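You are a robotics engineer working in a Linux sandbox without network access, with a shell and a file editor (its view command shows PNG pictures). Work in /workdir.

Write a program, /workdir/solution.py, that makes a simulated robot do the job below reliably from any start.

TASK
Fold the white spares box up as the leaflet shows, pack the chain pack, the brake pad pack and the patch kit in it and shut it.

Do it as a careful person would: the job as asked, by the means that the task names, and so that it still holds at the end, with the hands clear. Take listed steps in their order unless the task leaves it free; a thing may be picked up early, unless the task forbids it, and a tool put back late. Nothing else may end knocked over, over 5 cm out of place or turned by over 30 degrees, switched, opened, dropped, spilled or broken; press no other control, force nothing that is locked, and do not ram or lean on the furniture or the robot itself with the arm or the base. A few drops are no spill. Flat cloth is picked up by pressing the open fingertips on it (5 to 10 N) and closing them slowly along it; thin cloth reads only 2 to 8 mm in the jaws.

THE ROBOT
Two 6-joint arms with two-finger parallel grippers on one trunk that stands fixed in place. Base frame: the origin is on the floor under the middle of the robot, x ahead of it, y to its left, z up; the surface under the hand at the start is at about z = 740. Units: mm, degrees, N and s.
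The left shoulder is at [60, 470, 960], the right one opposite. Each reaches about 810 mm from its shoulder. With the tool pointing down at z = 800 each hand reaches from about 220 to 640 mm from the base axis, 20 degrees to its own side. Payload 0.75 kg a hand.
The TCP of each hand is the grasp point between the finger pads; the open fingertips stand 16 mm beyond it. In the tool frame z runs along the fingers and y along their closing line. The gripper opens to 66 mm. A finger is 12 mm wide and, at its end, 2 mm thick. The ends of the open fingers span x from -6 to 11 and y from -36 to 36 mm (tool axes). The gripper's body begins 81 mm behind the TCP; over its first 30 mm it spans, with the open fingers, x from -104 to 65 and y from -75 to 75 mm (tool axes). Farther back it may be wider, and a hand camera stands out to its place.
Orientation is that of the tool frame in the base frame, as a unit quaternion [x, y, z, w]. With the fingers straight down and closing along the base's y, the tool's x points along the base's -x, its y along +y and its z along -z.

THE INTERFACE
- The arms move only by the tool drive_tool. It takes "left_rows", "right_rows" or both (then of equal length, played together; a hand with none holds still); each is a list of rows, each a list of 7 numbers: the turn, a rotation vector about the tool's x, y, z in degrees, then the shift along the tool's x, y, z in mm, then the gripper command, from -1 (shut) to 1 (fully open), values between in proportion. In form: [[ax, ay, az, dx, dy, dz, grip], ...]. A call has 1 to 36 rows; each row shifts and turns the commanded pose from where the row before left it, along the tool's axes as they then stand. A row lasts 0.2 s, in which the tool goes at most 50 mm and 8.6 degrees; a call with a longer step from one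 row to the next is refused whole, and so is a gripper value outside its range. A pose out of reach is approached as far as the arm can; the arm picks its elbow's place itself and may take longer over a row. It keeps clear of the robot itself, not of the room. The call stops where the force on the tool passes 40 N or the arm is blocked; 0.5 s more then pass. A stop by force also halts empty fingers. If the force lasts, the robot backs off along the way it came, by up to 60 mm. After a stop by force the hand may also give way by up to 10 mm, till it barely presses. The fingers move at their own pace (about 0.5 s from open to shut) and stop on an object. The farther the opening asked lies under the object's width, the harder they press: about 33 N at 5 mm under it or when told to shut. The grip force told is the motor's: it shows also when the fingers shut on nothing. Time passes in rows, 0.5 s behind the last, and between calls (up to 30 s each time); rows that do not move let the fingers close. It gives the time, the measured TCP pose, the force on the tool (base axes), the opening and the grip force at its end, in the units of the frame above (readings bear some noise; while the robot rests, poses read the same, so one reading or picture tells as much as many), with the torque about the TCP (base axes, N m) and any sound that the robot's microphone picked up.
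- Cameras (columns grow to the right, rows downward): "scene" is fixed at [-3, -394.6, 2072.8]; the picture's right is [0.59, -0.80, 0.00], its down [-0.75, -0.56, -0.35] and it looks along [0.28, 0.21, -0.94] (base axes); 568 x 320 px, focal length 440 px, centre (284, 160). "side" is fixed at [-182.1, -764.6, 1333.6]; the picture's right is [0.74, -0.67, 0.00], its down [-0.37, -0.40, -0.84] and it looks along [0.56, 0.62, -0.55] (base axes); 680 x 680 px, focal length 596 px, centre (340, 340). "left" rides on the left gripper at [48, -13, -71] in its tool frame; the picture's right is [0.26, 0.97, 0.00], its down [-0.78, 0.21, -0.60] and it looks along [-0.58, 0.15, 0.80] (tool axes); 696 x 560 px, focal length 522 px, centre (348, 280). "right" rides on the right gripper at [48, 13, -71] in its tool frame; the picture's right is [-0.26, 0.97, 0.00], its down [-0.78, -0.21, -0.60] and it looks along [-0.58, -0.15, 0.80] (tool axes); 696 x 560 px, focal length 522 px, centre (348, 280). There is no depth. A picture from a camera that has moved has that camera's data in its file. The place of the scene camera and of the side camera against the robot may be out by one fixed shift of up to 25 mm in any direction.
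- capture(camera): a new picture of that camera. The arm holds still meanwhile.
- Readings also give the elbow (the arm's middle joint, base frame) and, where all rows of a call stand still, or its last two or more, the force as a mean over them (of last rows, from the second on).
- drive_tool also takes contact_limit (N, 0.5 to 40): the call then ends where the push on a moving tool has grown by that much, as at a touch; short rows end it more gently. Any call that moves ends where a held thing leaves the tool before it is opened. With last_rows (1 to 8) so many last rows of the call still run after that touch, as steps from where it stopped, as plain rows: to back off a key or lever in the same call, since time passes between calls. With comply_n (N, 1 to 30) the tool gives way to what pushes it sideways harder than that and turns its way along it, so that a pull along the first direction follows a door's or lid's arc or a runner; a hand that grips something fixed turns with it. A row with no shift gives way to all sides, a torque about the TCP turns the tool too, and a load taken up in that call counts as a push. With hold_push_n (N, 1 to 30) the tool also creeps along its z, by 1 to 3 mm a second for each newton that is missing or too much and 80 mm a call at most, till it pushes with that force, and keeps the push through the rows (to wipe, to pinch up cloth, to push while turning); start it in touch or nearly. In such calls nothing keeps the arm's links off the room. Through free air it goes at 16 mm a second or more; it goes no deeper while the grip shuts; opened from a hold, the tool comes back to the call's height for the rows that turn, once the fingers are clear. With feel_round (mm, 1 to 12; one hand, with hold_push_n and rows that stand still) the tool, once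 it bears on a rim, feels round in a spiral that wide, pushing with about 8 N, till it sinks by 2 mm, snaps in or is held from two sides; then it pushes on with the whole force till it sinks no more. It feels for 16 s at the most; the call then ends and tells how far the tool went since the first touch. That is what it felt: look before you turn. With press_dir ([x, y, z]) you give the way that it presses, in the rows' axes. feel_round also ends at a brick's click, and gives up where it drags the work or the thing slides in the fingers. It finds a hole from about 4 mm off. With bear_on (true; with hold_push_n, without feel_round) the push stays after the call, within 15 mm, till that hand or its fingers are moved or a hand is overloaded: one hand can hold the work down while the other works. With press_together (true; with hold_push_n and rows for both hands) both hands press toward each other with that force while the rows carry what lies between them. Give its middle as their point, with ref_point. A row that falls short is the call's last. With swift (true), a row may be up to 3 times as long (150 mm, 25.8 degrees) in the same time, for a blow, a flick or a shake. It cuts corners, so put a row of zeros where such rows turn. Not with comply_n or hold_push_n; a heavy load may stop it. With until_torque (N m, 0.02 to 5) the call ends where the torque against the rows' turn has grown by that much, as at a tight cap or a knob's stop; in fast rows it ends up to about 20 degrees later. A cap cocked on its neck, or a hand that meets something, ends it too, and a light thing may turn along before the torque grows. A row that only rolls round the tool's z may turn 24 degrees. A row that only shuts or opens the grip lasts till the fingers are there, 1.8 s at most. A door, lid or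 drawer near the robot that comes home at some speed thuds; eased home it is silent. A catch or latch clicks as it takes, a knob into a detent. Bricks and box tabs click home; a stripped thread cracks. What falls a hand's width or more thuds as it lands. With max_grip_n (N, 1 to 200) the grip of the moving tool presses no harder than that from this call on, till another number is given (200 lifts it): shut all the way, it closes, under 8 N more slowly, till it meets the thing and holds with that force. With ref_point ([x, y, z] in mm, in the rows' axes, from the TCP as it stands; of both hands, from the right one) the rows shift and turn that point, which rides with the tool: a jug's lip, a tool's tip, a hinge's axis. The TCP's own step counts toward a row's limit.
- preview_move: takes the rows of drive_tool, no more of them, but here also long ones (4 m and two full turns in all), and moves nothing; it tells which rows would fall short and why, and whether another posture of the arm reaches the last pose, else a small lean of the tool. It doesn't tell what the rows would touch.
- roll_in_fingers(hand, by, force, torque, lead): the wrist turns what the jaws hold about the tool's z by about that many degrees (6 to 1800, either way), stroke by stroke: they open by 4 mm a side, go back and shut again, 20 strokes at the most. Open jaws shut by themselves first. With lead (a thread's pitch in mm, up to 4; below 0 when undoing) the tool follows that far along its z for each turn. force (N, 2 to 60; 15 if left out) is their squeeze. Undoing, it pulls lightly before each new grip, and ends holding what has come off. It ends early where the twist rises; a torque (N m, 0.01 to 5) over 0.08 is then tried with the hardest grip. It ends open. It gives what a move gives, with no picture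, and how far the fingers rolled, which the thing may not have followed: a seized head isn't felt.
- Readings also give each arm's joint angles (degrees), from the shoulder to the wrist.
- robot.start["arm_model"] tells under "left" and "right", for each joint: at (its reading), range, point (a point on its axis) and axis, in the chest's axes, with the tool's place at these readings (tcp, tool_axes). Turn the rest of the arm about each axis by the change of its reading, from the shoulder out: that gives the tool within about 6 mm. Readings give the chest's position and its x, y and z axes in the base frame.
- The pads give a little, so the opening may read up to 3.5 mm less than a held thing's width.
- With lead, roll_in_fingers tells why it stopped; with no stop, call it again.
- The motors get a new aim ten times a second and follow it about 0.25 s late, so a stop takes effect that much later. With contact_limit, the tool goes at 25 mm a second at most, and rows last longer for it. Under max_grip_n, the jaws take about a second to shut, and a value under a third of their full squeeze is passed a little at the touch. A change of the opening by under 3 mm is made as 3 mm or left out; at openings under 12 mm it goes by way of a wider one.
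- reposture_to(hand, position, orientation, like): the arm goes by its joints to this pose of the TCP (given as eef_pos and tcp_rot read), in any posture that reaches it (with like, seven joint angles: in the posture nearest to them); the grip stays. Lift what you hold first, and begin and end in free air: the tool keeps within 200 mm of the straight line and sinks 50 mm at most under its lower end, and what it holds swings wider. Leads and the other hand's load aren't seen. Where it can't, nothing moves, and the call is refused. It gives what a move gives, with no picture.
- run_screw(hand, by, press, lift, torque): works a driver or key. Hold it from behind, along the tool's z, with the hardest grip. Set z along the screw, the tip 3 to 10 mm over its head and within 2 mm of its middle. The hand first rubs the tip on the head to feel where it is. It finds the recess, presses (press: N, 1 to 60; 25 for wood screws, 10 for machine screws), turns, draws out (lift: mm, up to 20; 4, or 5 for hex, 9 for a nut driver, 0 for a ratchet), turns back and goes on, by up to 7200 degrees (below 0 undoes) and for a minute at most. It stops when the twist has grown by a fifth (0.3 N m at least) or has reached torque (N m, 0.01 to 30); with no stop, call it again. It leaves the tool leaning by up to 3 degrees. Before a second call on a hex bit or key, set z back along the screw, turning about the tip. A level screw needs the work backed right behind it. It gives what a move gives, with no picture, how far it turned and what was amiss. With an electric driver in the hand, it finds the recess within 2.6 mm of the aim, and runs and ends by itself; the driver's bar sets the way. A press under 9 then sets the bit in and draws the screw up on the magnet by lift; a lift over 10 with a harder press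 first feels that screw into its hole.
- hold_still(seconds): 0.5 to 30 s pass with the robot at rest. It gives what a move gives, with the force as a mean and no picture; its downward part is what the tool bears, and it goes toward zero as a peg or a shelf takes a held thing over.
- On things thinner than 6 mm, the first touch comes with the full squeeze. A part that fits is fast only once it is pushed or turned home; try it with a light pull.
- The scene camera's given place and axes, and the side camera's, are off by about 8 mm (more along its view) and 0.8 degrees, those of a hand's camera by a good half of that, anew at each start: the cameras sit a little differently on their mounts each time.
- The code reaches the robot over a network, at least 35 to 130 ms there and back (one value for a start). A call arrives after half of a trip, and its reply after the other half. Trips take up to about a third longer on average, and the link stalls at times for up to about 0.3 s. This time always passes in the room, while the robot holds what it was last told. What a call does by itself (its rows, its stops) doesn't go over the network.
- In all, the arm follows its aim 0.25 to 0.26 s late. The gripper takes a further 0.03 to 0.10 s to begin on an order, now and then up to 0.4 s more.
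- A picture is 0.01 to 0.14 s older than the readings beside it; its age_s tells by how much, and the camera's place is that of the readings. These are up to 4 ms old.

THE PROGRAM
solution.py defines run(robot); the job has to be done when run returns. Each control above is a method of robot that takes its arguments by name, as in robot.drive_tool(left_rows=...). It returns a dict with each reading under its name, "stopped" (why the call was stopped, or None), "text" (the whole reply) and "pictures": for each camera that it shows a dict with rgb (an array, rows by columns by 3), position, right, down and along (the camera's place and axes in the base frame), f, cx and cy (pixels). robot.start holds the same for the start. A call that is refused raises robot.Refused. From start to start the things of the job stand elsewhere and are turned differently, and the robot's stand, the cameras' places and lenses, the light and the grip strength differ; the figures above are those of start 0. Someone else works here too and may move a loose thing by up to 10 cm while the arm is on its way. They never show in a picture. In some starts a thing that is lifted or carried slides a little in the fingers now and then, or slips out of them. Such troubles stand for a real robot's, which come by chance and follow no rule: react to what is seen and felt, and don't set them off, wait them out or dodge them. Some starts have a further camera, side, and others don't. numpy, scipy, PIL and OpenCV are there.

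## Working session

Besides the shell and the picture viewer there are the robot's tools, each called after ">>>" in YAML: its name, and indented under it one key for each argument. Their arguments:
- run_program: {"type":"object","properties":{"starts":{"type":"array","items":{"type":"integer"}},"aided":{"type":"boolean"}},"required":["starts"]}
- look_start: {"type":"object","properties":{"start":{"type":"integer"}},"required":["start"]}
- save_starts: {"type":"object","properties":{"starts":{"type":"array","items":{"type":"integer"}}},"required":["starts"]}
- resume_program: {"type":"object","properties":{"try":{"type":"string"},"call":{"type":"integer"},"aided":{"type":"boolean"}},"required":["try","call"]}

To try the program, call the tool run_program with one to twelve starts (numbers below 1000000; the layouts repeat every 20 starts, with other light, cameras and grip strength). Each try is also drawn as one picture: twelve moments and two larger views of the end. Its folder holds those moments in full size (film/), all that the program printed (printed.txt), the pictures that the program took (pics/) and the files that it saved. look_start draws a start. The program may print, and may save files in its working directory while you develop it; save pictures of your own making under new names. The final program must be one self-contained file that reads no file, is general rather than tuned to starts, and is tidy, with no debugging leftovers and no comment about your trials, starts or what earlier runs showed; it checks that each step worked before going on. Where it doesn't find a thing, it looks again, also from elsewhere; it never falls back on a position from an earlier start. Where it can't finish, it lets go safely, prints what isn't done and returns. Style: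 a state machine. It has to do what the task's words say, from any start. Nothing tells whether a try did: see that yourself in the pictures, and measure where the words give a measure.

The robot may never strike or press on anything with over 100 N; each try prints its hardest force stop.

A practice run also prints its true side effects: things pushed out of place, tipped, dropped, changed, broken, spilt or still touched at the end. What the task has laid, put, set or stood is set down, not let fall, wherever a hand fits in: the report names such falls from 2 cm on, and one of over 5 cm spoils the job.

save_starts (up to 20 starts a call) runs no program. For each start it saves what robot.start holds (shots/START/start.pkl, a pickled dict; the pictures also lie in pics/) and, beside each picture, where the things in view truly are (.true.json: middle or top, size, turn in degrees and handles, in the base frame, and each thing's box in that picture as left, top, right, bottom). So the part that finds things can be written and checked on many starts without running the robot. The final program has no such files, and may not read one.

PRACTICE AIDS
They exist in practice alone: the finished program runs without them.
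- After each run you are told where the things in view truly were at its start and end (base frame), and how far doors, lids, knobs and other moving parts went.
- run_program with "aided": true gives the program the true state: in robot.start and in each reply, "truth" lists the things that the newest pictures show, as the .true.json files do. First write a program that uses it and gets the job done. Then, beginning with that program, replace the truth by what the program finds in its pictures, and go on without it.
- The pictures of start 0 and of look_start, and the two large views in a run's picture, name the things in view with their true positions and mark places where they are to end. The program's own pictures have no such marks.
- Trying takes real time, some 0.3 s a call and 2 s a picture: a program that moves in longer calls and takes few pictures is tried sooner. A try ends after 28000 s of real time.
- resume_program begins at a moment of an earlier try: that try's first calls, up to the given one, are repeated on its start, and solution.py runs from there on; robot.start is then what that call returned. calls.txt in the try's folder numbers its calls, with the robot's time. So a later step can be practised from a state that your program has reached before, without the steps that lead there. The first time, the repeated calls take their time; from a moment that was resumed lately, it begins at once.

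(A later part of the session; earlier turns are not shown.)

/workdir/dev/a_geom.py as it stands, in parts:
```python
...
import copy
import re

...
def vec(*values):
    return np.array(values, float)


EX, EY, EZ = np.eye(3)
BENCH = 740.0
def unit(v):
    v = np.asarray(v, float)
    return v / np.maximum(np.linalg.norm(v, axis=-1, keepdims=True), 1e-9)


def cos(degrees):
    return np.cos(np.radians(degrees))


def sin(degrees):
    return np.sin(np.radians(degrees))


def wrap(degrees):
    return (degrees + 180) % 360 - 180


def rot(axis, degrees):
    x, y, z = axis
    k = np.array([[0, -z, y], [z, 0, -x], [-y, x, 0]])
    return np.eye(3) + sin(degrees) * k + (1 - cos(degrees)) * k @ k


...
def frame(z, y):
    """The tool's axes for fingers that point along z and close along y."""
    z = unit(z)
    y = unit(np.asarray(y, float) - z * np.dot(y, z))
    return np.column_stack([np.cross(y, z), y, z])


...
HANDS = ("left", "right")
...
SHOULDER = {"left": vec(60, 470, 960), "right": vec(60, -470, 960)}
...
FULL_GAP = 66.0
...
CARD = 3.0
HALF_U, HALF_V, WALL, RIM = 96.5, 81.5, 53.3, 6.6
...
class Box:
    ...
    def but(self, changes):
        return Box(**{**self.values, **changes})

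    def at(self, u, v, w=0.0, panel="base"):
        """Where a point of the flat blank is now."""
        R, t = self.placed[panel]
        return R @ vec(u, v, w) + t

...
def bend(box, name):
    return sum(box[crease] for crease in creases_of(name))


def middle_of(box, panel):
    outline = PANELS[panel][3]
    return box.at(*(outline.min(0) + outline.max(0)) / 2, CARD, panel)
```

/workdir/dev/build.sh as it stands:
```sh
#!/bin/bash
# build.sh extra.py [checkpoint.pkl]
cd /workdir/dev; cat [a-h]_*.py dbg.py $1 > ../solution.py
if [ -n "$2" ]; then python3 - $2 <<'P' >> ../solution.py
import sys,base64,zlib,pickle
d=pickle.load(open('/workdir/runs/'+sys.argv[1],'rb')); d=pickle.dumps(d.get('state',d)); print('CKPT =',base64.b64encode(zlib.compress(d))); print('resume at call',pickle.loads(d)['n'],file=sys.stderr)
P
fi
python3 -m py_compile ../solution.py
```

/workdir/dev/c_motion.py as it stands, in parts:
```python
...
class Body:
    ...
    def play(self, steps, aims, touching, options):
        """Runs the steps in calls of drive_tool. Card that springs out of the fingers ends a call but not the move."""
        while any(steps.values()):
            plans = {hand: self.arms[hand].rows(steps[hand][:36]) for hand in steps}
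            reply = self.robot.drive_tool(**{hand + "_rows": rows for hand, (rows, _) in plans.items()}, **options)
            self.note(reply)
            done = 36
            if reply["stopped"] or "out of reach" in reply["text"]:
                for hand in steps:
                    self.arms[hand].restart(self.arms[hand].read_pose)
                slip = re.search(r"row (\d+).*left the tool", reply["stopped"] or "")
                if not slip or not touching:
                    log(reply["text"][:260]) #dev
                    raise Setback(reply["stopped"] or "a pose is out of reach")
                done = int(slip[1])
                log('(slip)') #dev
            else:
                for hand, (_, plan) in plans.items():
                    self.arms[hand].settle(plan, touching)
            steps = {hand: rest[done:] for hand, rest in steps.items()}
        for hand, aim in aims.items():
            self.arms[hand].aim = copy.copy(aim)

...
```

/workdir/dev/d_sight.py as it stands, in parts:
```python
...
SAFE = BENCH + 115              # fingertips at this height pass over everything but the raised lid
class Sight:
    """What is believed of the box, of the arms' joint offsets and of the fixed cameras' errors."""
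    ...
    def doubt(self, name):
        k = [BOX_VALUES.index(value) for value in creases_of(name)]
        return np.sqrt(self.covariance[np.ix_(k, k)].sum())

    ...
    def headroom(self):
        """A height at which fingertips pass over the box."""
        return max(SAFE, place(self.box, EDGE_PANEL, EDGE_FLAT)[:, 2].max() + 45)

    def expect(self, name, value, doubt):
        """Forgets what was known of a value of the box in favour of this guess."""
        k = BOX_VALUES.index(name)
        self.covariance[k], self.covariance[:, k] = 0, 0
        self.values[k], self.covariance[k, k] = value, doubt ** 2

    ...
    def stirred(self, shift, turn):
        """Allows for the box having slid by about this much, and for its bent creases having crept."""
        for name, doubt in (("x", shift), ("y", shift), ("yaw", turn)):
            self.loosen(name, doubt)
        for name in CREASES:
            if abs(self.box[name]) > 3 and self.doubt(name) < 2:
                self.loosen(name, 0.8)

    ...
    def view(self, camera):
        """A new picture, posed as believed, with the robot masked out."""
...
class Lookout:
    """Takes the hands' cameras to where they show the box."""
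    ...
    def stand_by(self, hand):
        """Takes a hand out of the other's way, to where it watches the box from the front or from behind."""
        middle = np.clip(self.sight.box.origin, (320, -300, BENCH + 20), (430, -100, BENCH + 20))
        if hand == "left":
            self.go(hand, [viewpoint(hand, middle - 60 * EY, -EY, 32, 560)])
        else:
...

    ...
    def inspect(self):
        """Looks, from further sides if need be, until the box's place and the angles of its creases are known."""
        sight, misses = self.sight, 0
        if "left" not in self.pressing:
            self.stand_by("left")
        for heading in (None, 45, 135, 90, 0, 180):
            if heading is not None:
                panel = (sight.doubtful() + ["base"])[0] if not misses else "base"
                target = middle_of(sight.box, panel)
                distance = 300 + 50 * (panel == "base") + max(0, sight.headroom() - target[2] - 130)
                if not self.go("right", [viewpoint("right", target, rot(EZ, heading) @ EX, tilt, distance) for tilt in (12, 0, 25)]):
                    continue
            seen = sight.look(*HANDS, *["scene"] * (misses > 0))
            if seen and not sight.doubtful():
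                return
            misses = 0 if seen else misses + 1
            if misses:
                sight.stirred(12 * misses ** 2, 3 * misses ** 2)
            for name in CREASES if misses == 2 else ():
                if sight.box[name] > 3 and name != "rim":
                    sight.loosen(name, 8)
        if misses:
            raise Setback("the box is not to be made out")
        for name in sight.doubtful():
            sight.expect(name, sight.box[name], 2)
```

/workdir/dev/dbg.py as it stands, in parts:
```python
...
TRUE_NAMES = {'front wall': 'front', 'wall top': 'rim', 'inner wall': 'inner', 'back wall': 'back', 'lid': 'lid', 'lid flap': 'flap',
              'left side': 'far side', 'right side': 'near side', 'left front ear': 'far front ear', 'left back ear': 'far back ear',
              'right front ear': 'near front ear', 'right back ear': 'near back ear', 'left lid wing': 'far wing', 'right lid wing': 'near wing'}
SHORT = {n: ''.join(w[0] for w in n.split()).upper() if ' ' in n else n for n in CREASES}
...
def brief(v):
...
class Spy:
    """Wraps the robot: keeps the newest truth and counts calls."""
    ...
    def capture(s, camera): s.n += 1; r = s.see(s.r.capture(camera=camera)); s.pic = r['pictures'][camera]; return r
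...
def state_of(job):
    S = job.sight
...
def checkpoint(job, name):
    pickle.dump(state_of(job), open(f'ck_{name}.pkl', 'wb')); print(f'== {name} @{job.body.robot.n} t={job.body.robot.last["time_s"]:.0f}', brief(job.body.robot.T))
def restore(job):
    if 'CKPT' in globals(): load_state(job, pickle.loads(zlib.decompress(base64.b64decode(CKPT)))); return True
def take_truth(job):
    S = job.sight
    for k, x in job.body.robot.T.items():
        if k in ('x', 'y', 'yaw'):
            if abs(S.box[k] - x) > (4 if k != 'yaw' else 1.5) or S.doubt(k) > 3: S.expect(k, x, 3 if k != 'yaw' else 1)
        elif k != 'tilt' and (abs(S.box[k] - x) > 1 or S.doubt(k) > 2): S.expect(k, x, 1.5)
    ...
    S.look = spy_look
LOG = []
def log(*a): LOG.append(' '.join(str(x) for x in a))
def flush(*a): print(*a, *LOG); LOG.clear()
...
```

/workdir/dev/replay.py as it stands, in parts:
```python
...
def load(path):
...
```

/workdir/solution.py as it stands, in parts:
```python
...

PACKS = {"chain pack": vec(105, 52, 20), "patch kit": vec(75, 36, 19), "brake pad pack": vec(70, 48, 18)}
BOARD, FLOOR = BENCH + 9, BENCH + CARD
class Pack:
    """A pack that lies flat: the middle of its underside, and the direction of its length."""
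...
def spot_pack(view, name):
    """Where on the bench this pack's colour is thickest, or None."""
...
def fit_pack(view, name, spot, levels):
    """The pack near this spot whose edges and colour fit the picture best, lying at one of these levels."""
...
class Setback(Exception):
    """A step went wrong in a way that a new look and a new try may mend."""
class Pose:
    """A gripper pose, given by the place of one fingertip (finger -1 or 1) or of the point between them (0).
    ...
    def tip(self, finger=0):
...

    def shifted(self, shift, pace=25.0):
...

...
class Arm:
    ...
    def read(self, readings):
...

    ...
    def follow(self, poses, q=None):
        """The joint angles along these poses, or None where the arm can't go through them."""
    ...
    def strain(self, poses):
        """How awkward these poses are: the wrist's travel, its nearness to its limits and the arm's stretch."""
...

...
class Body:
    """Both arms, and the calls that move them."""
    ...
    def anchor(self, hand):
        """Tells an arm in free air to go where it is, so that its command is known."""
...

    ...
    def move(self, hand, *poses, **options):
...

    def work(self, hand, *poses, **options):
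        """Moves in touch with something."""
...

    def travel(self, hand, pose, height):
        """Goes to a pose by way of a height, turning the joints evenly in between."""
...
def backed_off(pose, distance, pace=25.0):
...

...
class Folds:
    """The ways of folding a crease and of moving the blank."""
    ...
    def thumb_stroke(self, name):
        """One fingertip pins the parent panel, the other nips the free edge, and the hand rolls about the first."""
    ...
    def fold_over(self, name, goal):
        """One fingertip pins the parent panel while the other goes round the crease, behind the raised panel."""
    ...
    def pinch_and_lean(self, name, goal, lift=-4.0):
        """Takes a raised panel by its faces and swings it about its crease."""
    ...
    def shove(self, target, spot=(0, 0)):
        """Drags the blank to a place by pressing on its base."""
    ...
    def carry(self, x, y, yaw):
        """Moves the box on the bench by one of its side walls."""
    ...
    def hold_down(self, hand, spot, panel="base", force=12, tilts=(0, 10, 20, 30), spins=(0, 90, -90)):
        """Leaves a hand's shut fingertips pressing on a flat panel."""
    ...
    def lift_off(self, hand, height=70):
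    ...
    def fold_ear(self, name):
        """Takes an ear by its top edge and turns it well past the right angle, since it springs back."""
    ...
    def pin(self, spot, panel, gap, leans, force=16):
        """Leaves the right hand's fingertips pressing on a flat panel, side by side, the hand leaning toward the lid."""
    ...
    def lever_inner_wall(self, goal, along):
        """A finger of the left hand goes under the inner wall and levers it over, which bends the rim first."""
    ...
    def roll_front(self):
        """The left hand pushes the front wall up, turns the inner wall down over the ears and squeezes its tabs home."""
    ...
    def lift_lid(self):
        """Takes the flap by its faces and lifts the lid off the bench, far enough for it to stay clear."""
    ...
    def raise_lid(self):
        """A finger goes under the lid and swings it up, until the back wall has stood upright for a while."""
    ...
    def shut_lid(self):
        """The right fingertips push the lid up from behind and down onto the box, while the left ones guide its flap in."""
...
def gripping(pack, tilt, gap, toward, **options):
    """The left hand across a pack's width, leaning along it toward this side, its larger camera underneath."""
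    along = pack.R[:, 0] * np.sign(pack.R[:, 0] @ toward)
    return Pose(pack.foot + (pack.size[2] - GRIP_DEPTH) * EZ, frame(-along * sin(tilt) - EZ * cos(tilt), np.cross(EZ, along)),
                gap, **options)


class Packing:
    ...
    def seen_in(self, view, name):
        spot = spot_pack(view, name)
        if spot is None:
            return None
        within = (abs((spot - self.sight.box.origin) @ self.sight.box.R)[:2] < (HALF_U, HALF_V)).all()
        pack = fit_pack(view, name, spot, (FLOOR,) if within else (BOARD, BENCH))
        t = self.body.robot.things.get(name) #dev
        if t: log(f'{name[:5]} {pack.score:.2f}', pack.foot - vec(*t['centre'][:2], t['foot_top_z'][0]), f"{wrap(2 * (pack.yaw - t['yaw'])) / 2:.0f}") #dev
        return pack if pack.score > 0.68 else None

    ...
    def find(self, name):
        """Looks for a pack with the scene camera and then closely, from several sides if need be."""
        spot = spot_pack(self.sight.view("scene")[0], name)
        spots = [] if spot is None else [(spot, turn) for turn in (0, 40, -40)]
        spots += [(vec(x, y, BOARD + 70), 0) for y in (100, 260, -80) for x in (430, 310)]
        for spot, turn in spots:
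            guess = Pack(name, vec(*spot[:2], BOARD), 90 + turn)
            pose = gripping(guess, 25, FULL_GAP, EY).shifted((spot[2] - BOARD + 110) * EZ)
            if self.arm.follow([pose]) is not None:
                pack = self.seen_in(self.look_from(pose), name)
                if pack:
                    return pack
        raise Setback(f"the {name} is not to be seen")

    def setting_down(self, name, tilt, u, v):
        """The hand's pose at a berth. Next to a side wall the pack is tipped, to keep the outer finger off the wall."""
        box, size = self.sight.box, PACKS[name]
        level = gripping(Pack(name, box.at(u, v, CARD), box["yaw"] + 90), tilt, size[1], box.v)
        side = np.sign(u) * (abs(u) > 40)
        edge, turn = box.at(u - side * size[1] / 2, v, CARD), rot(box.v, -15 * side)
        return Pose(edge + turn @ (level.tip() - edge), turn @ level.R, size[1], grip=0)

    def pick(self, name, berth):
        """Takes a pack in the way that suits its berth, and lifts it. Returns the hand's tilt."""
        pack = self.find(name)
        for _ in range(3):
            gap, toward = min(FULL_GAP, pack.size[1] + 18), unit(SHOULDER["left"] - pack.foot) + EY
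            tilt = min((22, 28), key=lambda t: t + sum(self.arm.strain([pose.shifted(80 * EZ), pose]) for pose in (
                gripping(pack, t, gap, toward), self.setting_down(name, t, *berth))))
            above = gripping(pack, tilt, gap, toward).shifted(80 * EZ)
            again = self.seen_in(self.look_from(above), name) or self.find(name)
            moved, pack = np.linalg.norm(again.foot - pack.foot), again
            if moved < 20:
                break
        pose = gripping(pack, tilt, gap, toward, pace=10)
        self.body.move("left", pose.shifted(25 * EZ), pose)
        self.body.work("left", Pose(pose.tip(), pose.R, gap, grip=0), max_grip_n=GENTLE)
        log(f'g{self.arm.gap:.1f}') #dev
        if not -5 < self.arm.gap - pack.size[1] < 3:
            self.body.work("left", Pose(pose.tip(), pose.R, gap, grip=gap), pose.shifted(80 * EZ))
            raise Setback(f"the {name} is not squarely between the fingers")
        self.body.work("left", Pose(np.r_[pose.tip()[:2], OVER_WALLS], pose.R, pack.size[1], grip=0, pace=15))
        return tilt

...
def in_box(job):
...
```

```bash
cd /workdir/dev; cat > g_pack.py <<'E'


# ---------------------------------------------------------------- packing

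BERTHS = {"chain pack": (54, 0), "brake pad pack": (-56, 8), "patch kit": (-2, 8)}
GRIP_DEPTH, GENTLE = 11, 12
OVER_WALLS = BENCH + 84         # with the fingertips this high, a held pack passes over the box's walls
GOOD_FIT = 0.66


def gripping(pack, tilt, gap, toward, **options):
    """The left hand across a pack's width, leaning along it toward this side, its larger camera underneath."""
    along = pack.R[:, 0] * np.sign(pack.R[:, 0] @ toward)
    return Pose(pack.foot + (pack.size[2] - GRIP_DEPTH) * EZ, frame(-along * sin(tilt) - EZ * cos(tilt), np.cross(EZ, along)),
                gap, **options)


class Packing:
    """Finding the packs and moving them with the left hand, while the right one looks on."""

    def __init__(self, lookout):
        self.lookout, self.body, self.sight, self.arm = lookout, lookout.body, lookout.sight, lookout.arms["left"]

    def in_box_frame(self, points):
        return ((points - self.sight.box.origin) @ self.sight.box.R)[..., :2]

    def seen_in(self, view, name):
        spot = spot_pack(view, name)
        if spot is None:
            return None
        within = (abs(self.in_box_frame(spot)) < (HALF_U, HALF_V)).all()
        pack = fit_pack(view, name, spot, (FLOOR,) if within else (BOARD, BENCH))
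        t = self.body.robot.things.get(name) #dev
        if t and (within or pack.score > .5): log(f'{name[:2]}{view.camera[0]}{pack.score:.2f}', (pack.foot - vec(*t['centre'][:2], t['foot_top_z'][0])).round(), f"{wrap(2 * (pack.yaw - t['yaw'])) / 2:.0f}") #dev
        return pack if pack.score > GOOD_FIT else None

    def look_from(self, pose):
        self.body.travel("left", pose, SAFE)
        return self.sight.view("left")

    def find(self, name):
        """Looks for a pack with the scene camera and then closely, from several sides if need be."""
        spot = spot_pack(self.sight.view("scene"), name)
        spots = [] if spot is None else [(spot, turn) for turn in (0, 40, -40)]
        spots += [(vec(x, y, BOARD + 70), 0) for y in (100, 260, -80) for x in (430, 310)]
        for spot, turn in spots:
            guess = Pack(name, vec(*spot[:2], BOARD), 90 + turn)
            pose = gripping(guess, 25, FULL_GAP, EY).shifted((spot[2] - BOARD + 110) * EZ)
            if self.arm.follow([pose]) is not None:
                pack = self.seen_in(self.look_from(pose), name)
                if pack:
                    return pack
        raise Setback(f"the {name} is not to be seen")

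    def setting_down(self, name, tilt):
        """The hand's pose at a berth. Next to a side wall the pack is tipped, to keep the outer finger off the wall."""
        box, size, (u, v) = self.sight.box, PACKS[name], BERTHS[name]
        level = gripping(Pack(name, box.at(u, v, CARD), box["yaw"] + 90), tilt, size[1], box.v)
        side = np.sign(u) * (abs(u) > 40)
        edge, turn = box.at(u - side * size[1] / 2, v, CARD), rot(box.v, -15 * side)
        return Pose(edge + turn @ (level.tip() - edge), turn @ level.R, size[1], grip=0)

    def pick(self, name):
        """Takes a pack in the way that suits its berth, and lifts it. Returns the hand's tilt."""
        pack = self.find(name)
        for _ in range(3):
            gap, toward = min(FULL_GAP, pack.size[1] + 18), unit(SHOULDER["left"] - pack.foot) + EY
            tilt = min((22, 28), key=lambda t: t + sum(self.arm.strain([pose.shifted(80 * EZ), pose]) for pose in (
                gripping(pack, t, gap, toward), self.setting_down(name, t))))
            above = gripping(pack, tilt, gap, toward).shifted(80 * EZ)
            again = self.seen_in(self.look_from(above), name) or self.find(name)
            moved, pack = np.linalg.norm(again.foot - pack.foot), again
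            if moved < 20:
                break
        pose = gripping(pack, tilt, gap, toward, pace=10)
        self.body.move("left", pose.shifted(25 * EZ), pose)
        self.body.work("left", Pose(pose.tip(), pose.R, gap, grip=0), max_grip_n=GENTLE)
        self.check_grip(name)
        self.body.work("left", Pose(np.r_[pose.tip()[:2], OVER_WALLS], pose.R, pack.size[1], grip=0, pace=15))
        return tilt

    def check_grip(self, name):
        if not -5 < self.arm.gap - PACKS[name][1] < 3:
            log(f'g{self.arm.gap:.1f}') #dev
            raise Setback(f"the {name} is not squarely between the fingers")

    def put(self, name, tilt):
        down = self.setting_down(name, tilt)
        self.check_grip(name)
        self.body.travel("left", down.shifted((OVER_WALLS - down.tip()[2]) * EZ), OVER_WALLS)
        self.check_grip(name)
        self.sight.stirred(1, 0.5)
        if self.sight.look("right") is False:
            self.sight.stirred(40, 10)
            self.sight.look("right", "scene")
        down = self.setting_down(name, tilt)
        self.body.move("left", down.shifted(68 * EZ), down.shifted(22 * EZ, 12))
        self.body.work("left", down.shifted(-0.5 * EZ, 6))
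        log('err', self.sight.box.R.T @ (self.arm.pose().tip() - down.tip()), f'g{self.arm.gap:.1f}') #dev
        released = Pose(down.tip(), down.R, down.gap + 5, grip=down.gap + 5)
        self.body.work("left", released, released)
        self.sight.stirred(1.5, 0.7)
        self.body.move("left", backed_off(released, 20, 8), backed_off(released, 20).shifted(70 * EZ))

    def lies_well(self, pack):
        """Whether a pack lies on the box's floor, clear of the walls where the wings and the flap will come."""
        corners = self.in_box_frame(pack.corners())
        return bool((corners > (-88, -77)).all() and (corners < (88, 69)).all())

    def packed(self, name):
        """Whether either hand's camera shows this pack well placed in the box."""
        box = self.sight.box
        pack = self.seen_in(self.sight.view("right"), name)
        if not pack or not self.lies_well(pack):
            above = Pose(box.at(0, 0, 165), frame(-box.v * sin(28) - EZ * cos(28), -box.u), FULL_GAP)
            pack = self.seen_in(self.look_from(above), name)
        return bool(pack) and self.lies_well(pack)
E
cat > h_job.py <<'E'


# ---------------------------------------------------------------- the job

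SIDES = ("far side", "near side")
EARS = {"far front ear": 78, "near front ear": 78, "far back ear": 88, "near back ear": 88}       # least angles
WINGS = {"far wing": -18, "near wing": 6}                                                       # the box's yaw for each
STEPS = {"survey": "find the blank", "sides": "fold the side walls up", "ears": "turn the ears in",
         "rim": "crease the front wall", "front": "roll the front wall and lock its tabs",
         "wings": "fold the lid's wings", "flap": "fold the lid's flap", "lid": "raise the back wall and the lid",
         "packs": "pack the three spares", "shut": "shut the box"}
MOST_TURNS = 30


class Job:
    """The state machine. A state checks the box; it either names the next state, or acts once and is run again."""

    def __init__(self, robot):
        self.robot, self.body = robot, Body(robot)
        self.sight = Sight(self.body)
        self.lookout = Lookout(self.body, self.sight)
        self.folds, self.packing = Folds(self.lookout), Packing(self.lookout)
        self.state, self.turns, self.tries = "survey", Counter(), Counter()
        self.unsure, self.moves, self.in_box = False, 0, []

    def run(self):
        while self.state != "done" and self.turns[self.state] < MOST_TURNS:
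            self.turns[self.state] += 1
            try:
                if self.unsure:
                    self.lookout.inspect()
                self.unsure = self.state not in ("survey", "packs")
                following = getattr(self, self.state)()
                if following:
                    self.state, self.unsure = following, False
                    checkpoint(self, following) #dev
            except (Setback, self.robot.Refused) as trouble:
                print(f"Trying again to {STEPS[self.state]}: {trouble}")
                self.recover()
        self.clear_away()
        if self.state == "done":
            print("The box is folded, packed and shut.")
        else:
            print("Not done:", "; ".join(list(STEPS.values())[list(STEPS).index(self.state):]) + ".")

    def recover(self):
        """Lets go, draws the hands back from the work and doubts what was believed."""
        self.lookout.pressing.clear()
        self.unsure = self.state != "survey"
        self.sight.stirred(10, 3)
        for hand, arm in self.body.arms.items():
            try:
                here = arm.pose()
                if here.tip()[2] < self.sight.headroom() - 10:
                    loose = Pose(here.tip(), here.R, here.gap, grip=min(FULL_GAP, here.gap + 15))
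                    self.body.work(hand, loose, backed_off(loose, 50), backed_off(loose, 50).shifted(50 * EZ), max_grip_n=200)
                self.body.anchor(hand)
            except (Setback, self.robot.Refused):
                continue

    def clear_away(self):
        if self.lookout.pressing:
            self.recover()
        for hand in HANDS:
            try:
                self.lookout.stand_by(hand)
            except (Setback, self.robot.Refused):
                self.recover()

    def moved_to(self, x, y, yaw, slack):
        """Moves the box toward a place if it lies too far from it, and tells whether it had to."""
        box = self.sight.box
        goal = box.but({"x": x, "y": y, "yaw": yaw})
        misses = {panel: np.linalg.norm((middle_of(goal, panel) - middle_of(box, panel))[:2]) for panel in ("lid", "front")}
        patience = 1 + max(0, self.moves - 1) / 3
        if np.linalg.norm(goal.origin - box.origin) < slack * patience and abs(wrap(yaw - box["yaw"])) < 5 * patience:
            self.moves = 0
            return False
        self.moves += 1
        if max(box[side] for side in SIDES) > 55:
            self.folds.carry(x, y, yaw)
        else:
            leading = "lid" if y < box["y"] else "front"
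            panel = leading if misses[leading] > 30 else max(misses, key=misses.get)
            self.folds.shove(panel, middle_of(goal, panel))
        return True

    def survey(self):
        self.lookout.survey()
        return "sides"

    def sides(self):
        box = self.sight.box
        side = next((side for side in SIDES if box[side] < 81), None)
        if side is None:
            return "ears"
        if self.moved_to(390, -222, 0, 20):
            return None
        if box[side] < 36:
            self.folds.thumb_stroke(side)
        elif box[side] < 55:
            self.folds.fold_over(side, 120)
        else:
            self.folds.pinch_and_lean(side, 142 + 2 * min(3, self.tries[side]))
            self.tries[side] += 1
        return None

    def ears(self):
        ear = next((ear for ear, least in EARS.items() if self.sight.box[ear] < least and self.tries[ear] < 4), None)
        holding = "left" in self.lookout.pressing
        if ear is None:
            return self.folds.lift_off("left") if holding else "rim"
        if not holding:
            if self.moved_to(370, -246, 0, 12):
                return None
            self.lookout.stand_by("right")
            self.folds.hold_down("left", (0, 170), "inner")
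        self.folds.fold_ear(ear, (150 if "front" in ear else 158) + 4 * self.tries[ear])
        self.tries[ear] += 1
        return None

    def rim(self):
        """Bends the front wall's three creases while it lies flat, so that it rolls over by itself when it is raised."""
        box, folds = self.sight.box, self.folds
        if box["rim"] > 62 and box["front"] > 25:
            return "front"
        if self.moved_to(370, -246, 0, 25):
            return None
        if bend(box, "inner") < 13:
            folds.thumb_stroke("inner")
        elif box["rim"] > 62:
            folds.thumb_stroke("front")
        else:
            first = bend(box, "inner") < 40
            folds.pin(*(((0, 115), "front", 0, (25, 18), 20) if first else ((0, -28), "base", 36, (26, 18))))
            folds.lever_inner_wall(*((100, -42) if first else (156, 0)))
            folds.lift_off("right")
        return None

    def front(self):
        box = self.sight.box
        if box["front"] > 84 and bend(box, "inner") > 168:
            return "wings"
        if not self.moved_to(345, -134, -3, 12):
            self.folds.pin((0, -28), "base", 36, (26, 18))
            self.folds.roll_front()
            self.folds.lift_off("right")
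        return None

    def crease_lid_panel(self, name, goal):
        if self.sight.box[name] < 36:
            self.folds.thumb_stroke(name)
        else:
            self.folds.fold_over(name, goal + 3 * self.tries[name])
            self.tries[name] += 1

    def wings(self):
        wing = next((wing for wing in WINGS if self.sight.box[wing] < 88.5 - self.tries[wing] // 2), None)
        if wing is None:
            return "flap"
        if not self.moved_to(400, -140, WINGS[wing], 25):
            self.crease_lid_panel(wing, 160)
        return None

    def flap(self):
        if self.sight.box["flap"] > 58:
            return "lid"
        if not self.moved_to(380, -140, 0, 30):
            self.crease_lid_panel("flap", 123)
        return None

    def lid(self):
        box, holding = self.sight.box, "left" in self.lookout.pressing
        if box["back"] + box["lid"] > 33:
            return self.folds.lift_off("left") if holding else "packs"
        if not holding:
            if self.moved_to(345, -125, -3, 12):
                return None
            self.lookout.stand_by("right")
            self.folds.hold_down("left", (0, 20), tilts=(20, 25), spins=(145, -145))
        if box["back"] + box["lid"] < 15:
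            self.folds.lift_lid()
        else:
            self.folds.raise_lid()
        return None

    def packs(self):
        name = next((name for name in BERTHS if name not in self.in_box), None)
        if name is None:
            self.in_box = [name for name in BERTHS if self.packing.packed(name)]
            return "shut" if len(self.in_box) == len(BERTHS) else None
        self.lookout.stand_by("right")
        self.packing.put(name, self.packing.pick(name))
        if self.packing.packed(name):
            self.in_box.append(name)
        return None

    def shut(self):
        box = self.sight.box
        if box["back"] > 80 and box["lid"] > 82:
            return "done"
        self.lookout.stand_by("left")
        self.folds.shut_lid()
        return None


def run(robot):
    Job(robot).run()
E
sed -i 's/^import re$/import re\nfrom collections import Counter/' a_geom.py
python3 - <<'E'
import re
s=open('d_sight.py').read()
s=s.replace('''            seen = sight.look(*HANDS, *["scene"] * (misses > 0))''','''            seen = sight.look(*(hand for hand in HANDS if hand not in self.pressing), *["scene"] * (misses > 0))''')
open('d_sight.py','w').write(s)
s=open('dbg.py').read()
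i=s.index('def take_truth'); j=s.index('LOG = []')
s=s[:i]+'''def errors_of(job, k=1):
    S, T = job.sight, job.body.robot.T
    err = {n: S.box[n] - x for n, x in T.items() if n not in ('tilt', 'inner')}
    if 'inner' in T: err['inner'] = bend(S.box, 'inner') - T['inner'] - T['rim']
    return {n: e for n, e in err.items() if abs(e) > max(k * (4 if n in 'xy' else 1.5 if n == 'yaw' else 8 if n == 'rim' else 4), 3 * S.doubt(n))}
def take_truth(job, names=None):
    S = job.sight
    for k, x in job.body.robot.T.items():
        if k != 'tilt' and (names is None or k in names or (k in ('rim', 'inner') and {'rim', 'inner'} & set(names))): S.expect(k, x, 3 if k in 'xy' else 1 if k == 'yaw' else 1.5)
def shorten(e): return ' '.join(f'{SHORT.get(k,k)}{x:+.0f}' for k, x in e.items())
def watch(job, fix=True):
    """Logs each look and each act; with the truth at hand it reports errors and (fix) mends gross ones."""
    S, r, look, inspect = job.sight, job.body.robot, job.sight.look, job.lookout.inspect
    def spy_look(*cameras, **k):
        st = state_of(job); shots = {c: r.capture(camera=c) for c in cameras}; r.capture = lambda camera: shots[camera]
        try: ok = look(*cameras, **k)
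        finally: del r.capture
        pics = {c: {n: (cv2.imencode('.png', v)[1] if n == 'rgb' else v) for n, v in shot['pictures'][c].items()} for c, shot in shots.items()}
        pickle.dump(dict(state=st, pics=pics, kw=k, T=dict(r.T), ok=ok), open(f'look_{r.n:03d}.pkl', 'wb'))
        err = errors_of(job) if r.n > 12 else {}
        if ok is False or (ok and err and err.keys() != WRONG.keys()): log(f"<{r.n}{''.join(c[0] for c in cameras)}", shorten(err) if ok else 'NOFIT', '>')
        if ok: WRONG.clear(); WRONG.update(err)
        return ok
    def spy_inspect():
        n = r.n
        try: inspect()
        finally:
            err = errors_of(job, 2.5)
            if err and fix: log('FIX', shorten(err)); take_truth(job, err)
            T = r.T or job.sight.box.values; new = {k: x for k, x in T.items() if abs(x - SEEN.get(k, 0)) > (4 if k in 'xy' else 2) and k not in ('z', 'roll', 'pitch')}; SEEN.update(new)
            flush(n, ACT[0], '>', ' '.join(f'{SHORT.get(k,k)}={x:.0f}' for k, x in new.items()), '|' * ((r.n - n) // 3 - 0)); ACT[0] = ''
    S.look = spy_look; job.lookout.inspect = spy_inspect
    def named(obj, name):
        f = getattr(obj, name)
        def g(*a, **k): ACT[0] += name[:5] + ' ' + (SHORT.get(a[0], a[0][:5]) + ' ' if a and isinstance(a[0], str) else ''); return f(*a, **k)
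        setattr(obj, name, g)
    for name in 'thumb_stroke fold_over pinch_and_lean shove carry fold_ear lever_inner_wall roll_front lift_lid raise_lid shut_lid'.split(): named(job.folds, name)
WRONG, SEEN, ACT = {}, {}, ['']
'''+s[j:]
s=s.replace("""print(f'== {name} @{job.body.robot.n} t={job.body.robot.last["time_s"]:.0f}', brief(job.body.robot.T))""","""flush(f'== {name} @{job.body.robot.n} t={job.body.robot.last["time_s"]:.0f}')""")
s+='''STOP, FIX = 'done', True
def run(robot):
    job = Job(Spy(robot)); watch(job, FIX); restore(job)
    if STOP != 'done': setattr(job, STOP, lambda: 'done')
    try: job.run()
    finally: flush(brief(job.body.robot.T))
'''
open('dbg.py','w').write(s)
E
echo "STOP='rim'" > z.py; ./build.sh z.py && python3 -m pyflakes ../solution.py 2>/dev/null | head
```

```text
(no output)
```

```bash
cd /workdir/dev; echo "" > z.py; ./build.sh z.py
```

```text
(no output)
```

>>> run_program:
  starts: [2]
  aided: true

```text
start 2: the program ran to its end; ended at 987 s after 513 calls; force stops 4, the hardest at 40 N; side effects: none; picture: runs/064_start2/film.png
truly, at the start (base frame, mm): white spares box middle [361.0, -222.0, 741.0], turned -175.0 degrees; chain pack middle [466.0, 124.0, 759.0], turned -79.0 degrees; white spares box inside top [361.0, -224.0, 743.0], turned -175.0 degrees; brake pad pack middle [380.0, 109.0, 758.0], turned -82.0 degrees; patch kit middle [296.0, 95.0, 758.0], turned -86.0 degrees; white spares box front wall middle [353.0, -114.0, 741.0], turned to -0.0 degrees (shut 90.0, open 0.0); white spares box wall top middle [350.0, -85.0, 741.0], turned to -0.0 degrees (shut 90.0, open 0.0); spares board middle [380.0, 109.0, 744.0], turned -80.0 degrees; white spares box right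 front ear middle [230.0, -125.0, 741.0], turned to -0.0 degrees (shut 90.0, open 0.0); white spares box inner wall middle [348.0, -55.0, 741.0], turned to -0.0 degrees (shut 90.0, open 0.0); white spares box right side middle [238.0, -232.0, 741.0], turned to 0.0 degrees (shut 90.0, open 0.0); white spares box left front ear middle [475.0, -105.0, 741.0], turned to -0.0 degrees (shut 90.0, open 0.0); white spares box left side middle [484.0, -213.0, 741.0], turned to 0.0 degrees (shut 90.0, open 0.0); white spares box back wall middle [370.0, -330.0, 741.0], turned to -0.0 degrees (shut 90.0, open 0.0); white spares box right back ear middle [247.0, -339.0, 741.0], turned to 0.0 degrees (shut 90.0, open 0.0); white spares box left back ear middle [492.0, -320.0, 741.0], turned to 0.0 degrees (shut 90.0, open 0.0)
truly, at the end (base frame, mm): white spares box middle [362.0, -236.0, 742.0], turned 176.0 degrees; chain pack middle [466.0, 124.0, 759.0], turned -79.0 degrees; white spares box inside top [362.0, -237.0, 743.0], turned 176.0 degrees; brake pad pack middle [380.0, 109.0, 758.0], turned -82.0 degrees; patch kit middle [296.0, 95.0, 758.0], turned -86.0 degrees; spares board middle [380.0, 109.0, 744.0], turned -80.0 degrees; white spares box lid middle [348.0, -447.0, 741.0], turned to 0.0 degrees (shut 90.0, open 0.0); white spares box right back ear middle [254.0, -337.0, 768.0], turned to -0.9 degrees (shut 90.0, open 0.0); white spares box lid flap middle [342.0, -545.0, 742.0], turned to 0.0 degrees (shut 90.0, open 0.0); white spares box right lid wing middle [236.0, -443.0, 742.0], turned to 0.2 degrees (shut 90.0, open 0.0); white spares box back wall middle [355.0, -344.0, 742.0], turned to -0.0 degrees (shut 90.0, open 0.0); white spares box left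 back ear middle [457.0, -350.0, 767.0], turned to -1.0 degrees (shut 90.0, open 0.0); white spares box left lid wing middle [460.0, -457.0, 742.0], turned to 0.2 degrees (shut 90.0, open 0.0); white spares box inner wall middle [372.0, -69.0, 742.0], turned to 0.1 degrees (shut 90.0, open 0.0); white spares box right front ear middle [268.0, -122.0, 768.0], turned to 1.4 degrees (shut 90.0, open 0.0); white spares box wall top middle [371.0, -98.0, 742.0], turned to 0.1 degrees (shut 90.0, open 0.0)
truly, parts that move: white spares box front wall turns from 90 (shut) to 0 (open) degrees: -0 at the start, -2.9 to 0.9 on the way, -0 at the end; white spares box wall top turns from 90 (shut) to 0 (open) degrees: -0 at the start, -0.1 to 0.9 on the way, 0.1 at the end; white spares box right front ear turns from 90 (shut) to 0 (open) degrees: -0 at the start, -7.9 to 14.2 on the way, 1.4 at the end; white spares box inner wall turns from 90 (shut) to 0 (open) degrees: -0 at the start, -0 to 1.6 on the way, 0.1 at the end; white spares box right side turns from 90 (shut) to 0 (open) degrees: 0 at the start, 0 to 139.9 on the way, 80.1 at the end; white spares box left front ear turns from 90 (shut) to 0 (open) degrees: -0 at the start, -9.6 to 145.6 on the way, 86 at the end; white spares box left side turns from 90 (shut) to 0 (open) degrees: 0 at the start, 0 to 140.7 on the way, 79.7 at the end; white spares box back wall turns from 90 (shut) to 0 (open) degrees: -0 at the start, -0.5 to 1.4 on the way, -0 at the end
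5]
left_finger_gap: 0.0
left_grip_force: 16.6
left_joint angles: [60.1, 55.8, 0.0, 60.5, -0.3,  time_s: 922.7
left_eef_pos: [363.9, -65.7, 757.6]
left_tcp_rot: [0.482, 0.86, -0.084, 0.143]
left_wrist_force: [-4.8, 6.6, 17.9]
left_wrist_torque: [0.0, -0.01, 0.04]
left_finger_gap: 12.9
left_grip_force: 0.0
left_joint angles: [60.5, 55.9, 0.0, 60.4, -0.3, 4 time_s: 924.0
left_eef_pos: [363.8, -65.7, 757.6]
left_tcp_rot: [0.482, 0.86, -0.084, 0.143]
left_wrist_force: [-3.4, 4.6, 16.7]
left_wrist_torque: [0.0, 0.02, 0.02]
left_finger_gap: 12.9
left_grip_force: 0.0
left_joint angles: [60.5, 55.9, 0.0, 60.4, -0.4, 44 time_s: 925.9
left_eef_pos: [354.7, -30.5, 806.3]
left_tcp_rot: [0.517, 0.851, -0.061, 0.069]
left_wrist_force: [-3.3, 3.4, -0.6]
left_wrist_torque: [0.07, 0.03, -0.02]
left_finger_gap: 65.5
left_grip_force: 0.0
left_joint angles: [58.6, 49.1, 0.0, 62.1, 3.1,  FIX NFE+79
Trying again to turn the ears in: stopped in row 8 (left hand): the force on the tool passed its limit at 40 N (the readings are from after the stop); the commanded pose is now the measured one
486  >  | time_s: 927.4
left_eef_pos: [347.3, -21.6, 815.7]
left_tcp_rot: [0.519, 0.852, -0.048, 0.049]
left_wrist_force: [1.8, -2.2, -0.5]
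left_wrist_torque: [0.09, -0.01, -0.01]
left_finger_gap: 65.5
left_grip_force: 0.1
left_joint angles: [58.9, 47.7, 0.0, 62.6, 2.6,
Trying again to turn the ears in: a pose is out of reach
501 fold_ NFE  >  | time_s: 953.2
left_eef_pos: [372.4, -65.2, 757.6]
left_tcp_rot: [0.479, 0.861, -0.083, 0.148]
left_wrist_force: [-0.5, 2.5, 15.3]
left_wrist_torque: [-0.06, -0.02, 0.06]
left_finger_gap: 0.0
left_grip_force: 16.4
left_joint angles: [59.9, 56.4, 0.0, 59.3, -0.7 time_s: 954.5
left_eef_pos: [375.7, -63.3, 757.6]
left_tcp_rot: [0.477, 0.862, -0.081, 0.15]
left_wrist_force: [1.8, -1.1, 11.5]
left_wrist_torque: [0.05, 0.09, 0.02]
left_finger_gap: 13.3
left_grip_force: 0.1
left_joint angles: [59.6, 56.4, 0.0, 59.4, -1.1, 4 time_s: 955.3
left_eef_pos: [375.7, -63.3, 757.6]
left_tcp_rot: [0.477, 0.862, -0.081, 0.15]
left_wrist_force: [0.7, 0.3, 12.9]
left_wrist_torque: [0.04, 0.09, -0.02]
left_finger_gap: 13.3
left_grip_force: 0.1
left_joint angles: [59.6, 56.4, 0.0, 59.4, -1.1, 4 <504lr x+9 NFE+86 > FIX NFE+86
Not done: turn the ears in; crease the front wall; roll the front wall and lock its tabs; fold the lid's wings; fold the lid's flap; raise the back wall and the lid; pack the three spares; shut the box.
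x=362 y=-236 yaw=-4 NS=80 FFE=86 FS=80 <507r x+8 >
```

```bash
cd /workdir/runs/064_start2; cat > /workdir/dev/pr.sh <<'E'
#!/bin/bash
# pr.sh run : the printed text without readings
grep -v "^left_\|^right_" /workdir/runs/$1*/printed.txt | sed 's/time_s: [0-9.]*//; s/ (the readings are.*//; s/Trying again to/!!/; s/the force on the tool passed its limit at//' | cut -c1-${2:-150}
E
chmod +x /workdir/dev/pr.sh; /workdir/dev/pr.sh 064 | head -50
```

```text
== sides @21 t=47 <14l x+7 >
26 shove front  > x=385 y=-220 yaw=3  <28lr x+8 y+5 >
35 thumb FS  >   s3F22 2/g45/N0/A-6/F18 <37lr x+8 >
44 thumb FS  > x=375 FS=7  s2F22 7/g47/N0/A-5/F17 <46lr x+9 y+4 >
53 thumb FS  > x=366 FS=20  s2F26 49/g50/N12/A-6/F18 <55lr x+8 >
62 thumb FS  > x=353 y=-225 FS=31  s2F19 67/g45/N9/A-11/F21
69 shove front  > x=381 yaw=0  <71lr x+9 y+5 >
78 thumb FS  > x=363 FS=42  s2F27 86/g35/N4/A-15/F18
86 fold_ FS  > FS=74  a24 pk120 126/g21/N0/A-25/F25 <88lr x+9 >
95 carry  > x=383  <91r x+8 y+4 >
106 pinch FS  > FS=84  141/g2/N21/A-15/F7 <108lr x+9 >
115 thumb NS  > x=392 yaw=-2 NS=17  s2F21 17/g45/N0/A-2/F14 <117lr x+8 y+4 >
124 thumb NS  > x=404 NS=32 | s1F22 66/g47/N7/A-8/F21
133 carry  > x=384 
142 thumb NS  > NS=54  s3F26 108/g32/N0/A-17/F16
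150 fold_ NS  > x=390 NS=71  a33 pk120 121/g28/N0/A-34/F21
161 pinch NS  > NS=83  140/g2/N21/A-19/F5
== ears @163 t=373
169 carry  > x=366 y=-246 |
188 fold_ FFE  > x=375 y=-251 yaw=4 FFE=86 FS=81 | <176l x+9 > 146 <192rs x+10 y+4 >
!! turn the ears in: a pose is out of reach
199 fold_ NFE  > NFE=4  
!! turn the ears in: a pose is out of reach
204  > NFE=1 | <207lr x+10 >
213 carry  > x=369 yaw=1 
!! turn the ears in: a pose is out of reach
229 fold_ NFE  > y=-241 yaw=-1 NS=80 | 
!! turn the ears in: a pose is out of reach
246 fold_ NFE  > y=-234 | <235l x+7 > 
255 carry  > x=363 y=-243  <251r x+9 >
!! turn the ears in: a pose is out of reach
270 fold_ NFE  >   
!! turn the ears in: stopped in row 7 (left hand):  40 N
274  >  | 
!! turn the ears in: a pose is out of reach
289 fold_ NFE  >   
!! turn the ears in: a pose is out of reach
294  > y=-238 |
303 carry  > y=-245 
!! turn the ears in: a pose is out of reach
319 fold_ NFE  > y=-235 yaw=-4 | 
328 carry  >   <324r x+8 >
!! turn the ears in: a pose is out of reach
344 fold_ NFE  > y=-229 | 
353 carry  > y=-241  <349r x+8 >
!! turn the ears in: a pose is out of reach
369 fold_ NFE  > y=-233 | 
378 carry  >   <374r x+10 >
386 carry  >  
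!! turn the ears in: a pose is out of reach
```

View /workdir/runs/064_start2/film.png

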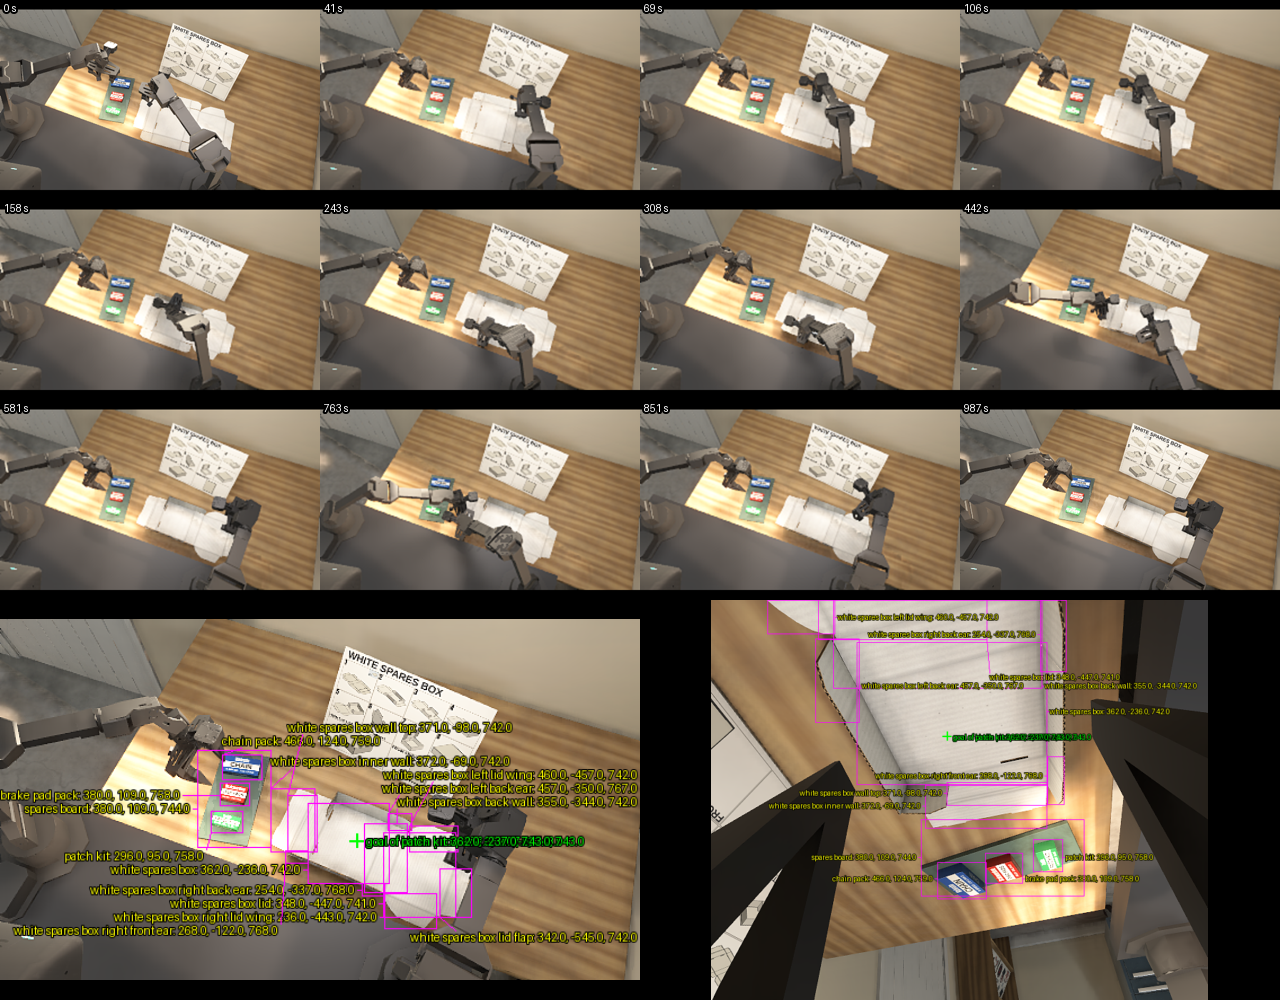

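```bash
cd /workdir/runs/064_start2; ls | grep -v look_ | head -20; sed -n 186,204p calls.txt | cut -c1-260; python3 - <<'E'
import pickle
for k in (0,1,2,5,9):
    s=pickle.load(open(f'/workdir/shots/{k}/start.pkl','rb')); print(k,s.get('chest position'),s['arm_model']['right'].keys() if k==0 else '', s['arm_model']['right']['joints'][1] if 'joints' in s['arm_model']['right'] else '')
E
```

```text
calls.txt
ck_ears.pkl
ck_sides.pkl
film
film.png
pics
printed.txt
solution.py
186 433.4 s drive_tool
187 435.0 s drive_tool
188 436.7 s drive_tool
189 436.8 s capture
190 441.7 s drive_tool
191 441.7 s capture
192 441.8 s capture
193 445.2 s drive_tool
194 445.3 s capture
195 447.4 s drive_tool
196 448.5 s drive_tool
197 449.7 s drive_tool
198 450.7 s drive_tool
199 451.9 s drive_tool
200 452.7 s drive_tool
201 454.3 s drive_tool
202 455.1 s reposture_to
203 456.7 s drive_tool
204 457.5 s reposture_to
0 [-0.1, -0.0, 960.0] dict_keys(['at', 'range', 'point', 'axis', 'slides', 'tcp', 'tool_axes']) 
1 [0.1, 0.1, 960.1]  
2 [0.1, -0.0, 960.1]  
5 [-0.1, 0.0, 959.8]  
9 [-0.0, 0.0, 959.8]  
```

```bash
cd /workdir/dev; python3 - <<'E'
s=open('c_motion.py').read()
s=s.replace('''log(reply["text"][:260]) #dev''','''log(*(l[:200] for l in reply["text"].split("\\n") if "reach" in l)) #dev''')
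open('c_motion.py','w').write(s)
s=open('dbg.py').read()
s=s.replace("STOP, FIX = 'done', True","STOP, FIX, SETBACKS = 'done', True, 6")
s=s.replace("    try: job.run()","""    recover = job.recover; left = [SETBACKS]
    def limited():
        left[0] -= 1
        if left[0] <= 0: raise StopIteration
        recover()
    job.recover = limited
    try: job.run()
    except StopIteration: pass""")
open('dbg.py','w').write(s)
E
echo "SETBACKS=1" > z.py; ./build.sh z.py 064_start2/ck_ears.pkl
```

```text
resume at call 163
```

>>> resume_program:
  try: "064_start2"
  call: 163
  aided: true

```text
start 2: the program ran to its end; ended at 448 s after 34 calls; force stops 0; side effects: spares box inner is still touched; spares box right front ear is still touched; picture: runs/065_start2/film.png
truly, at the start (base frame, mm): white spares box middle [361.0, -222.0, 741.0], turned -175.0 degrees; chain pack middle [466.0, 124.0, 759.0], turned -79.0 degrees; white spares box inside top [361.0, -224.0, 743.0], turned -175.0 degrees; brake pad pack middle [380.0, 109.0, 758.0], turned -82.0 degrees; patch kit middle [296.0, 95.0, 758.0], turned -86.0 degrees; white spares box front wall middle [353.0, -114.0, 741.0], turned to -0.0 degrees (shut 90.0, open 0.0); white spares box wall top middle [350.0, -85.0, 741.0], turned to -0.0 degrees (shut 90.0, open 0.0); spares board middle [380.0, 109.0, 744.0], turned -80.0 degrees; white spares box right front ear middle [230.0, -125.0, 741.0], turned to -0.0 degrees (shut 90.0, open 0.0); white spares box inner wall middle [348.0, -55.0, 741.0], turned to -0.0 degrees (shut 90.0, open 0.0); white spares box right side middle [238.0, -232.0, 741.0], turned to 0.0 degrees (shut 90.0, open 0.0); white spares box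 left front ear middle [475.0, -105.0, 741.0], turned to -0.0 degrees (shut 90.0, open 0.0); white spares box left side middle [484.0, -213.0, 741.0], turned to 0.0 degrees (shut 90.0, open 0.0); white spares box back wall middle [370.0, -330.0, 741.0], turned to -0.0 degrees (shut 90.0, open 0.0); white spares box right back ear middle [247.0, -339.0, 741.0], turned to 0.0 degrees (shut 90.0, open 0.0); white spares box left back ear middle [492.0, -320.0, 741.0], turned to 0.0 degrees (shut 90.0, open 0.0)
truly, at the end (base frame, mm): white spares box middle [372.0, -253.0, 743.0], turned -176.0 degrees; chain pack middle [466.0, 124.0, 759.0], turned -79.0 degrees; white spares box inside top [372.0, -255.0, 745.0], turned -176.0 degrees; brake pad pack middle [380.0, 109.0, 758.0], turned -82.0 degrees; patch kit middle [296.0, 95.0, 758.0], turned -86.0 degrees; white spares box inner wall middle [361.0, -86.0, 741.0], turned to 1.2 degrees (shut 90.0, open 0.0); white spares box right front ear middle [272.0, -153.0, 770.0], turned to 13.3 degrees (shut 90.0, open 0.0); white spares box wall top middle [363.0, -115.0, 742.0], turned to 0.6 degrees (shut 90.0, open 0.0); white spares box front wall middle [365.0, -145.0, 742.0], turned to -1.8 degrees (shut 90.0, open 0.0); white spares box right side middle [273.0, -260.0, 770.0], turned to 82.6 degrees (shut 90.0, open 0.0); white spares box left front ear middle [438.0, -168.0, 774.0], turned to 86.1 degrees (shut 90.0, open 0.0); spares board middle [380.0, 109.0, 744.0], turned -80.0 degrees; white spares box left side middle [472.0, -246.0, 770.0], turned to 81.7 degrees (shut 90.0, open 0.0); white spares box right back ear middle [279.0, -367.0, 769.0], turned to -0.9 degrees (shut 90.0, open 0.0); white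 spares box back wall middle [380.0, -361.0, 743.0], turned to -0.3 degrees (shut 90.0, open 0.0); white spares box left back ear middle [480.0, -354.0, 769.0], turned to -1.0 degrees (shut 90.0, open 0.0)
truly, parts that move: white spares box front wall turns from 90 (shut) to 0 (open) degrees: -0 at the start, -1.8 to 0.9 on the way, -1.8 at the end; white spares box wall top turns from 90 (shut) to 0 (open) degrees: -0 at the start, -0.1 to 0.6 on the way, 0.6 at the end; white spares box right front ear turns from 90 (shut) to 0 (open) degrees: -0 at the start, -7.9 to 13.3 on the way, 13.3 at the end; white spares box inner wall turns from 90 (shut) to 0 (open) degrees: -0 at the start, -0 to 1.2 on the way, 1.2 at the end; white spares box right side turns from 90 (shut) to 0 (open) degrees: 0 at the start, 0 to 139.9 on the way, 82.6 at the end; white spares box left front ear turns from 90 (shut) to 0 (open) degrees: -0 at the start, -9.6 to 145.1 on the way, 86.1 at the end; white spares box left side turns from 90 (shut) to 0 (open) degrees: 0 at the start, 0 to 140.7 on the way, 81.7 at the end; white spares box back wall turns from 90 (shut) to 0 (open) degrees: -0 at the start, -0.3 to 0.1 on the way, -0.3 at the end
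169 carry  > x=363 y=-248 NS=83 FS=82 | <165r x+9 y+4 > <172lr x+8 >
188 fold_ FFE  > x=372 y=-253 yaw=4 FFE=86 | 145 <192rs x+10 y+5 >
Trying again to turn the ears in: a pose is out of reach
x=372 y=-253 yaw=4 front=-2 NFE=13 NS=83 FFE=86 FS=82 right hand out of reach, approached as far as the arm can: row 3 (row 3: the arm would meet the other arm; short by 3.0 mm and 5.0 degrees)
```

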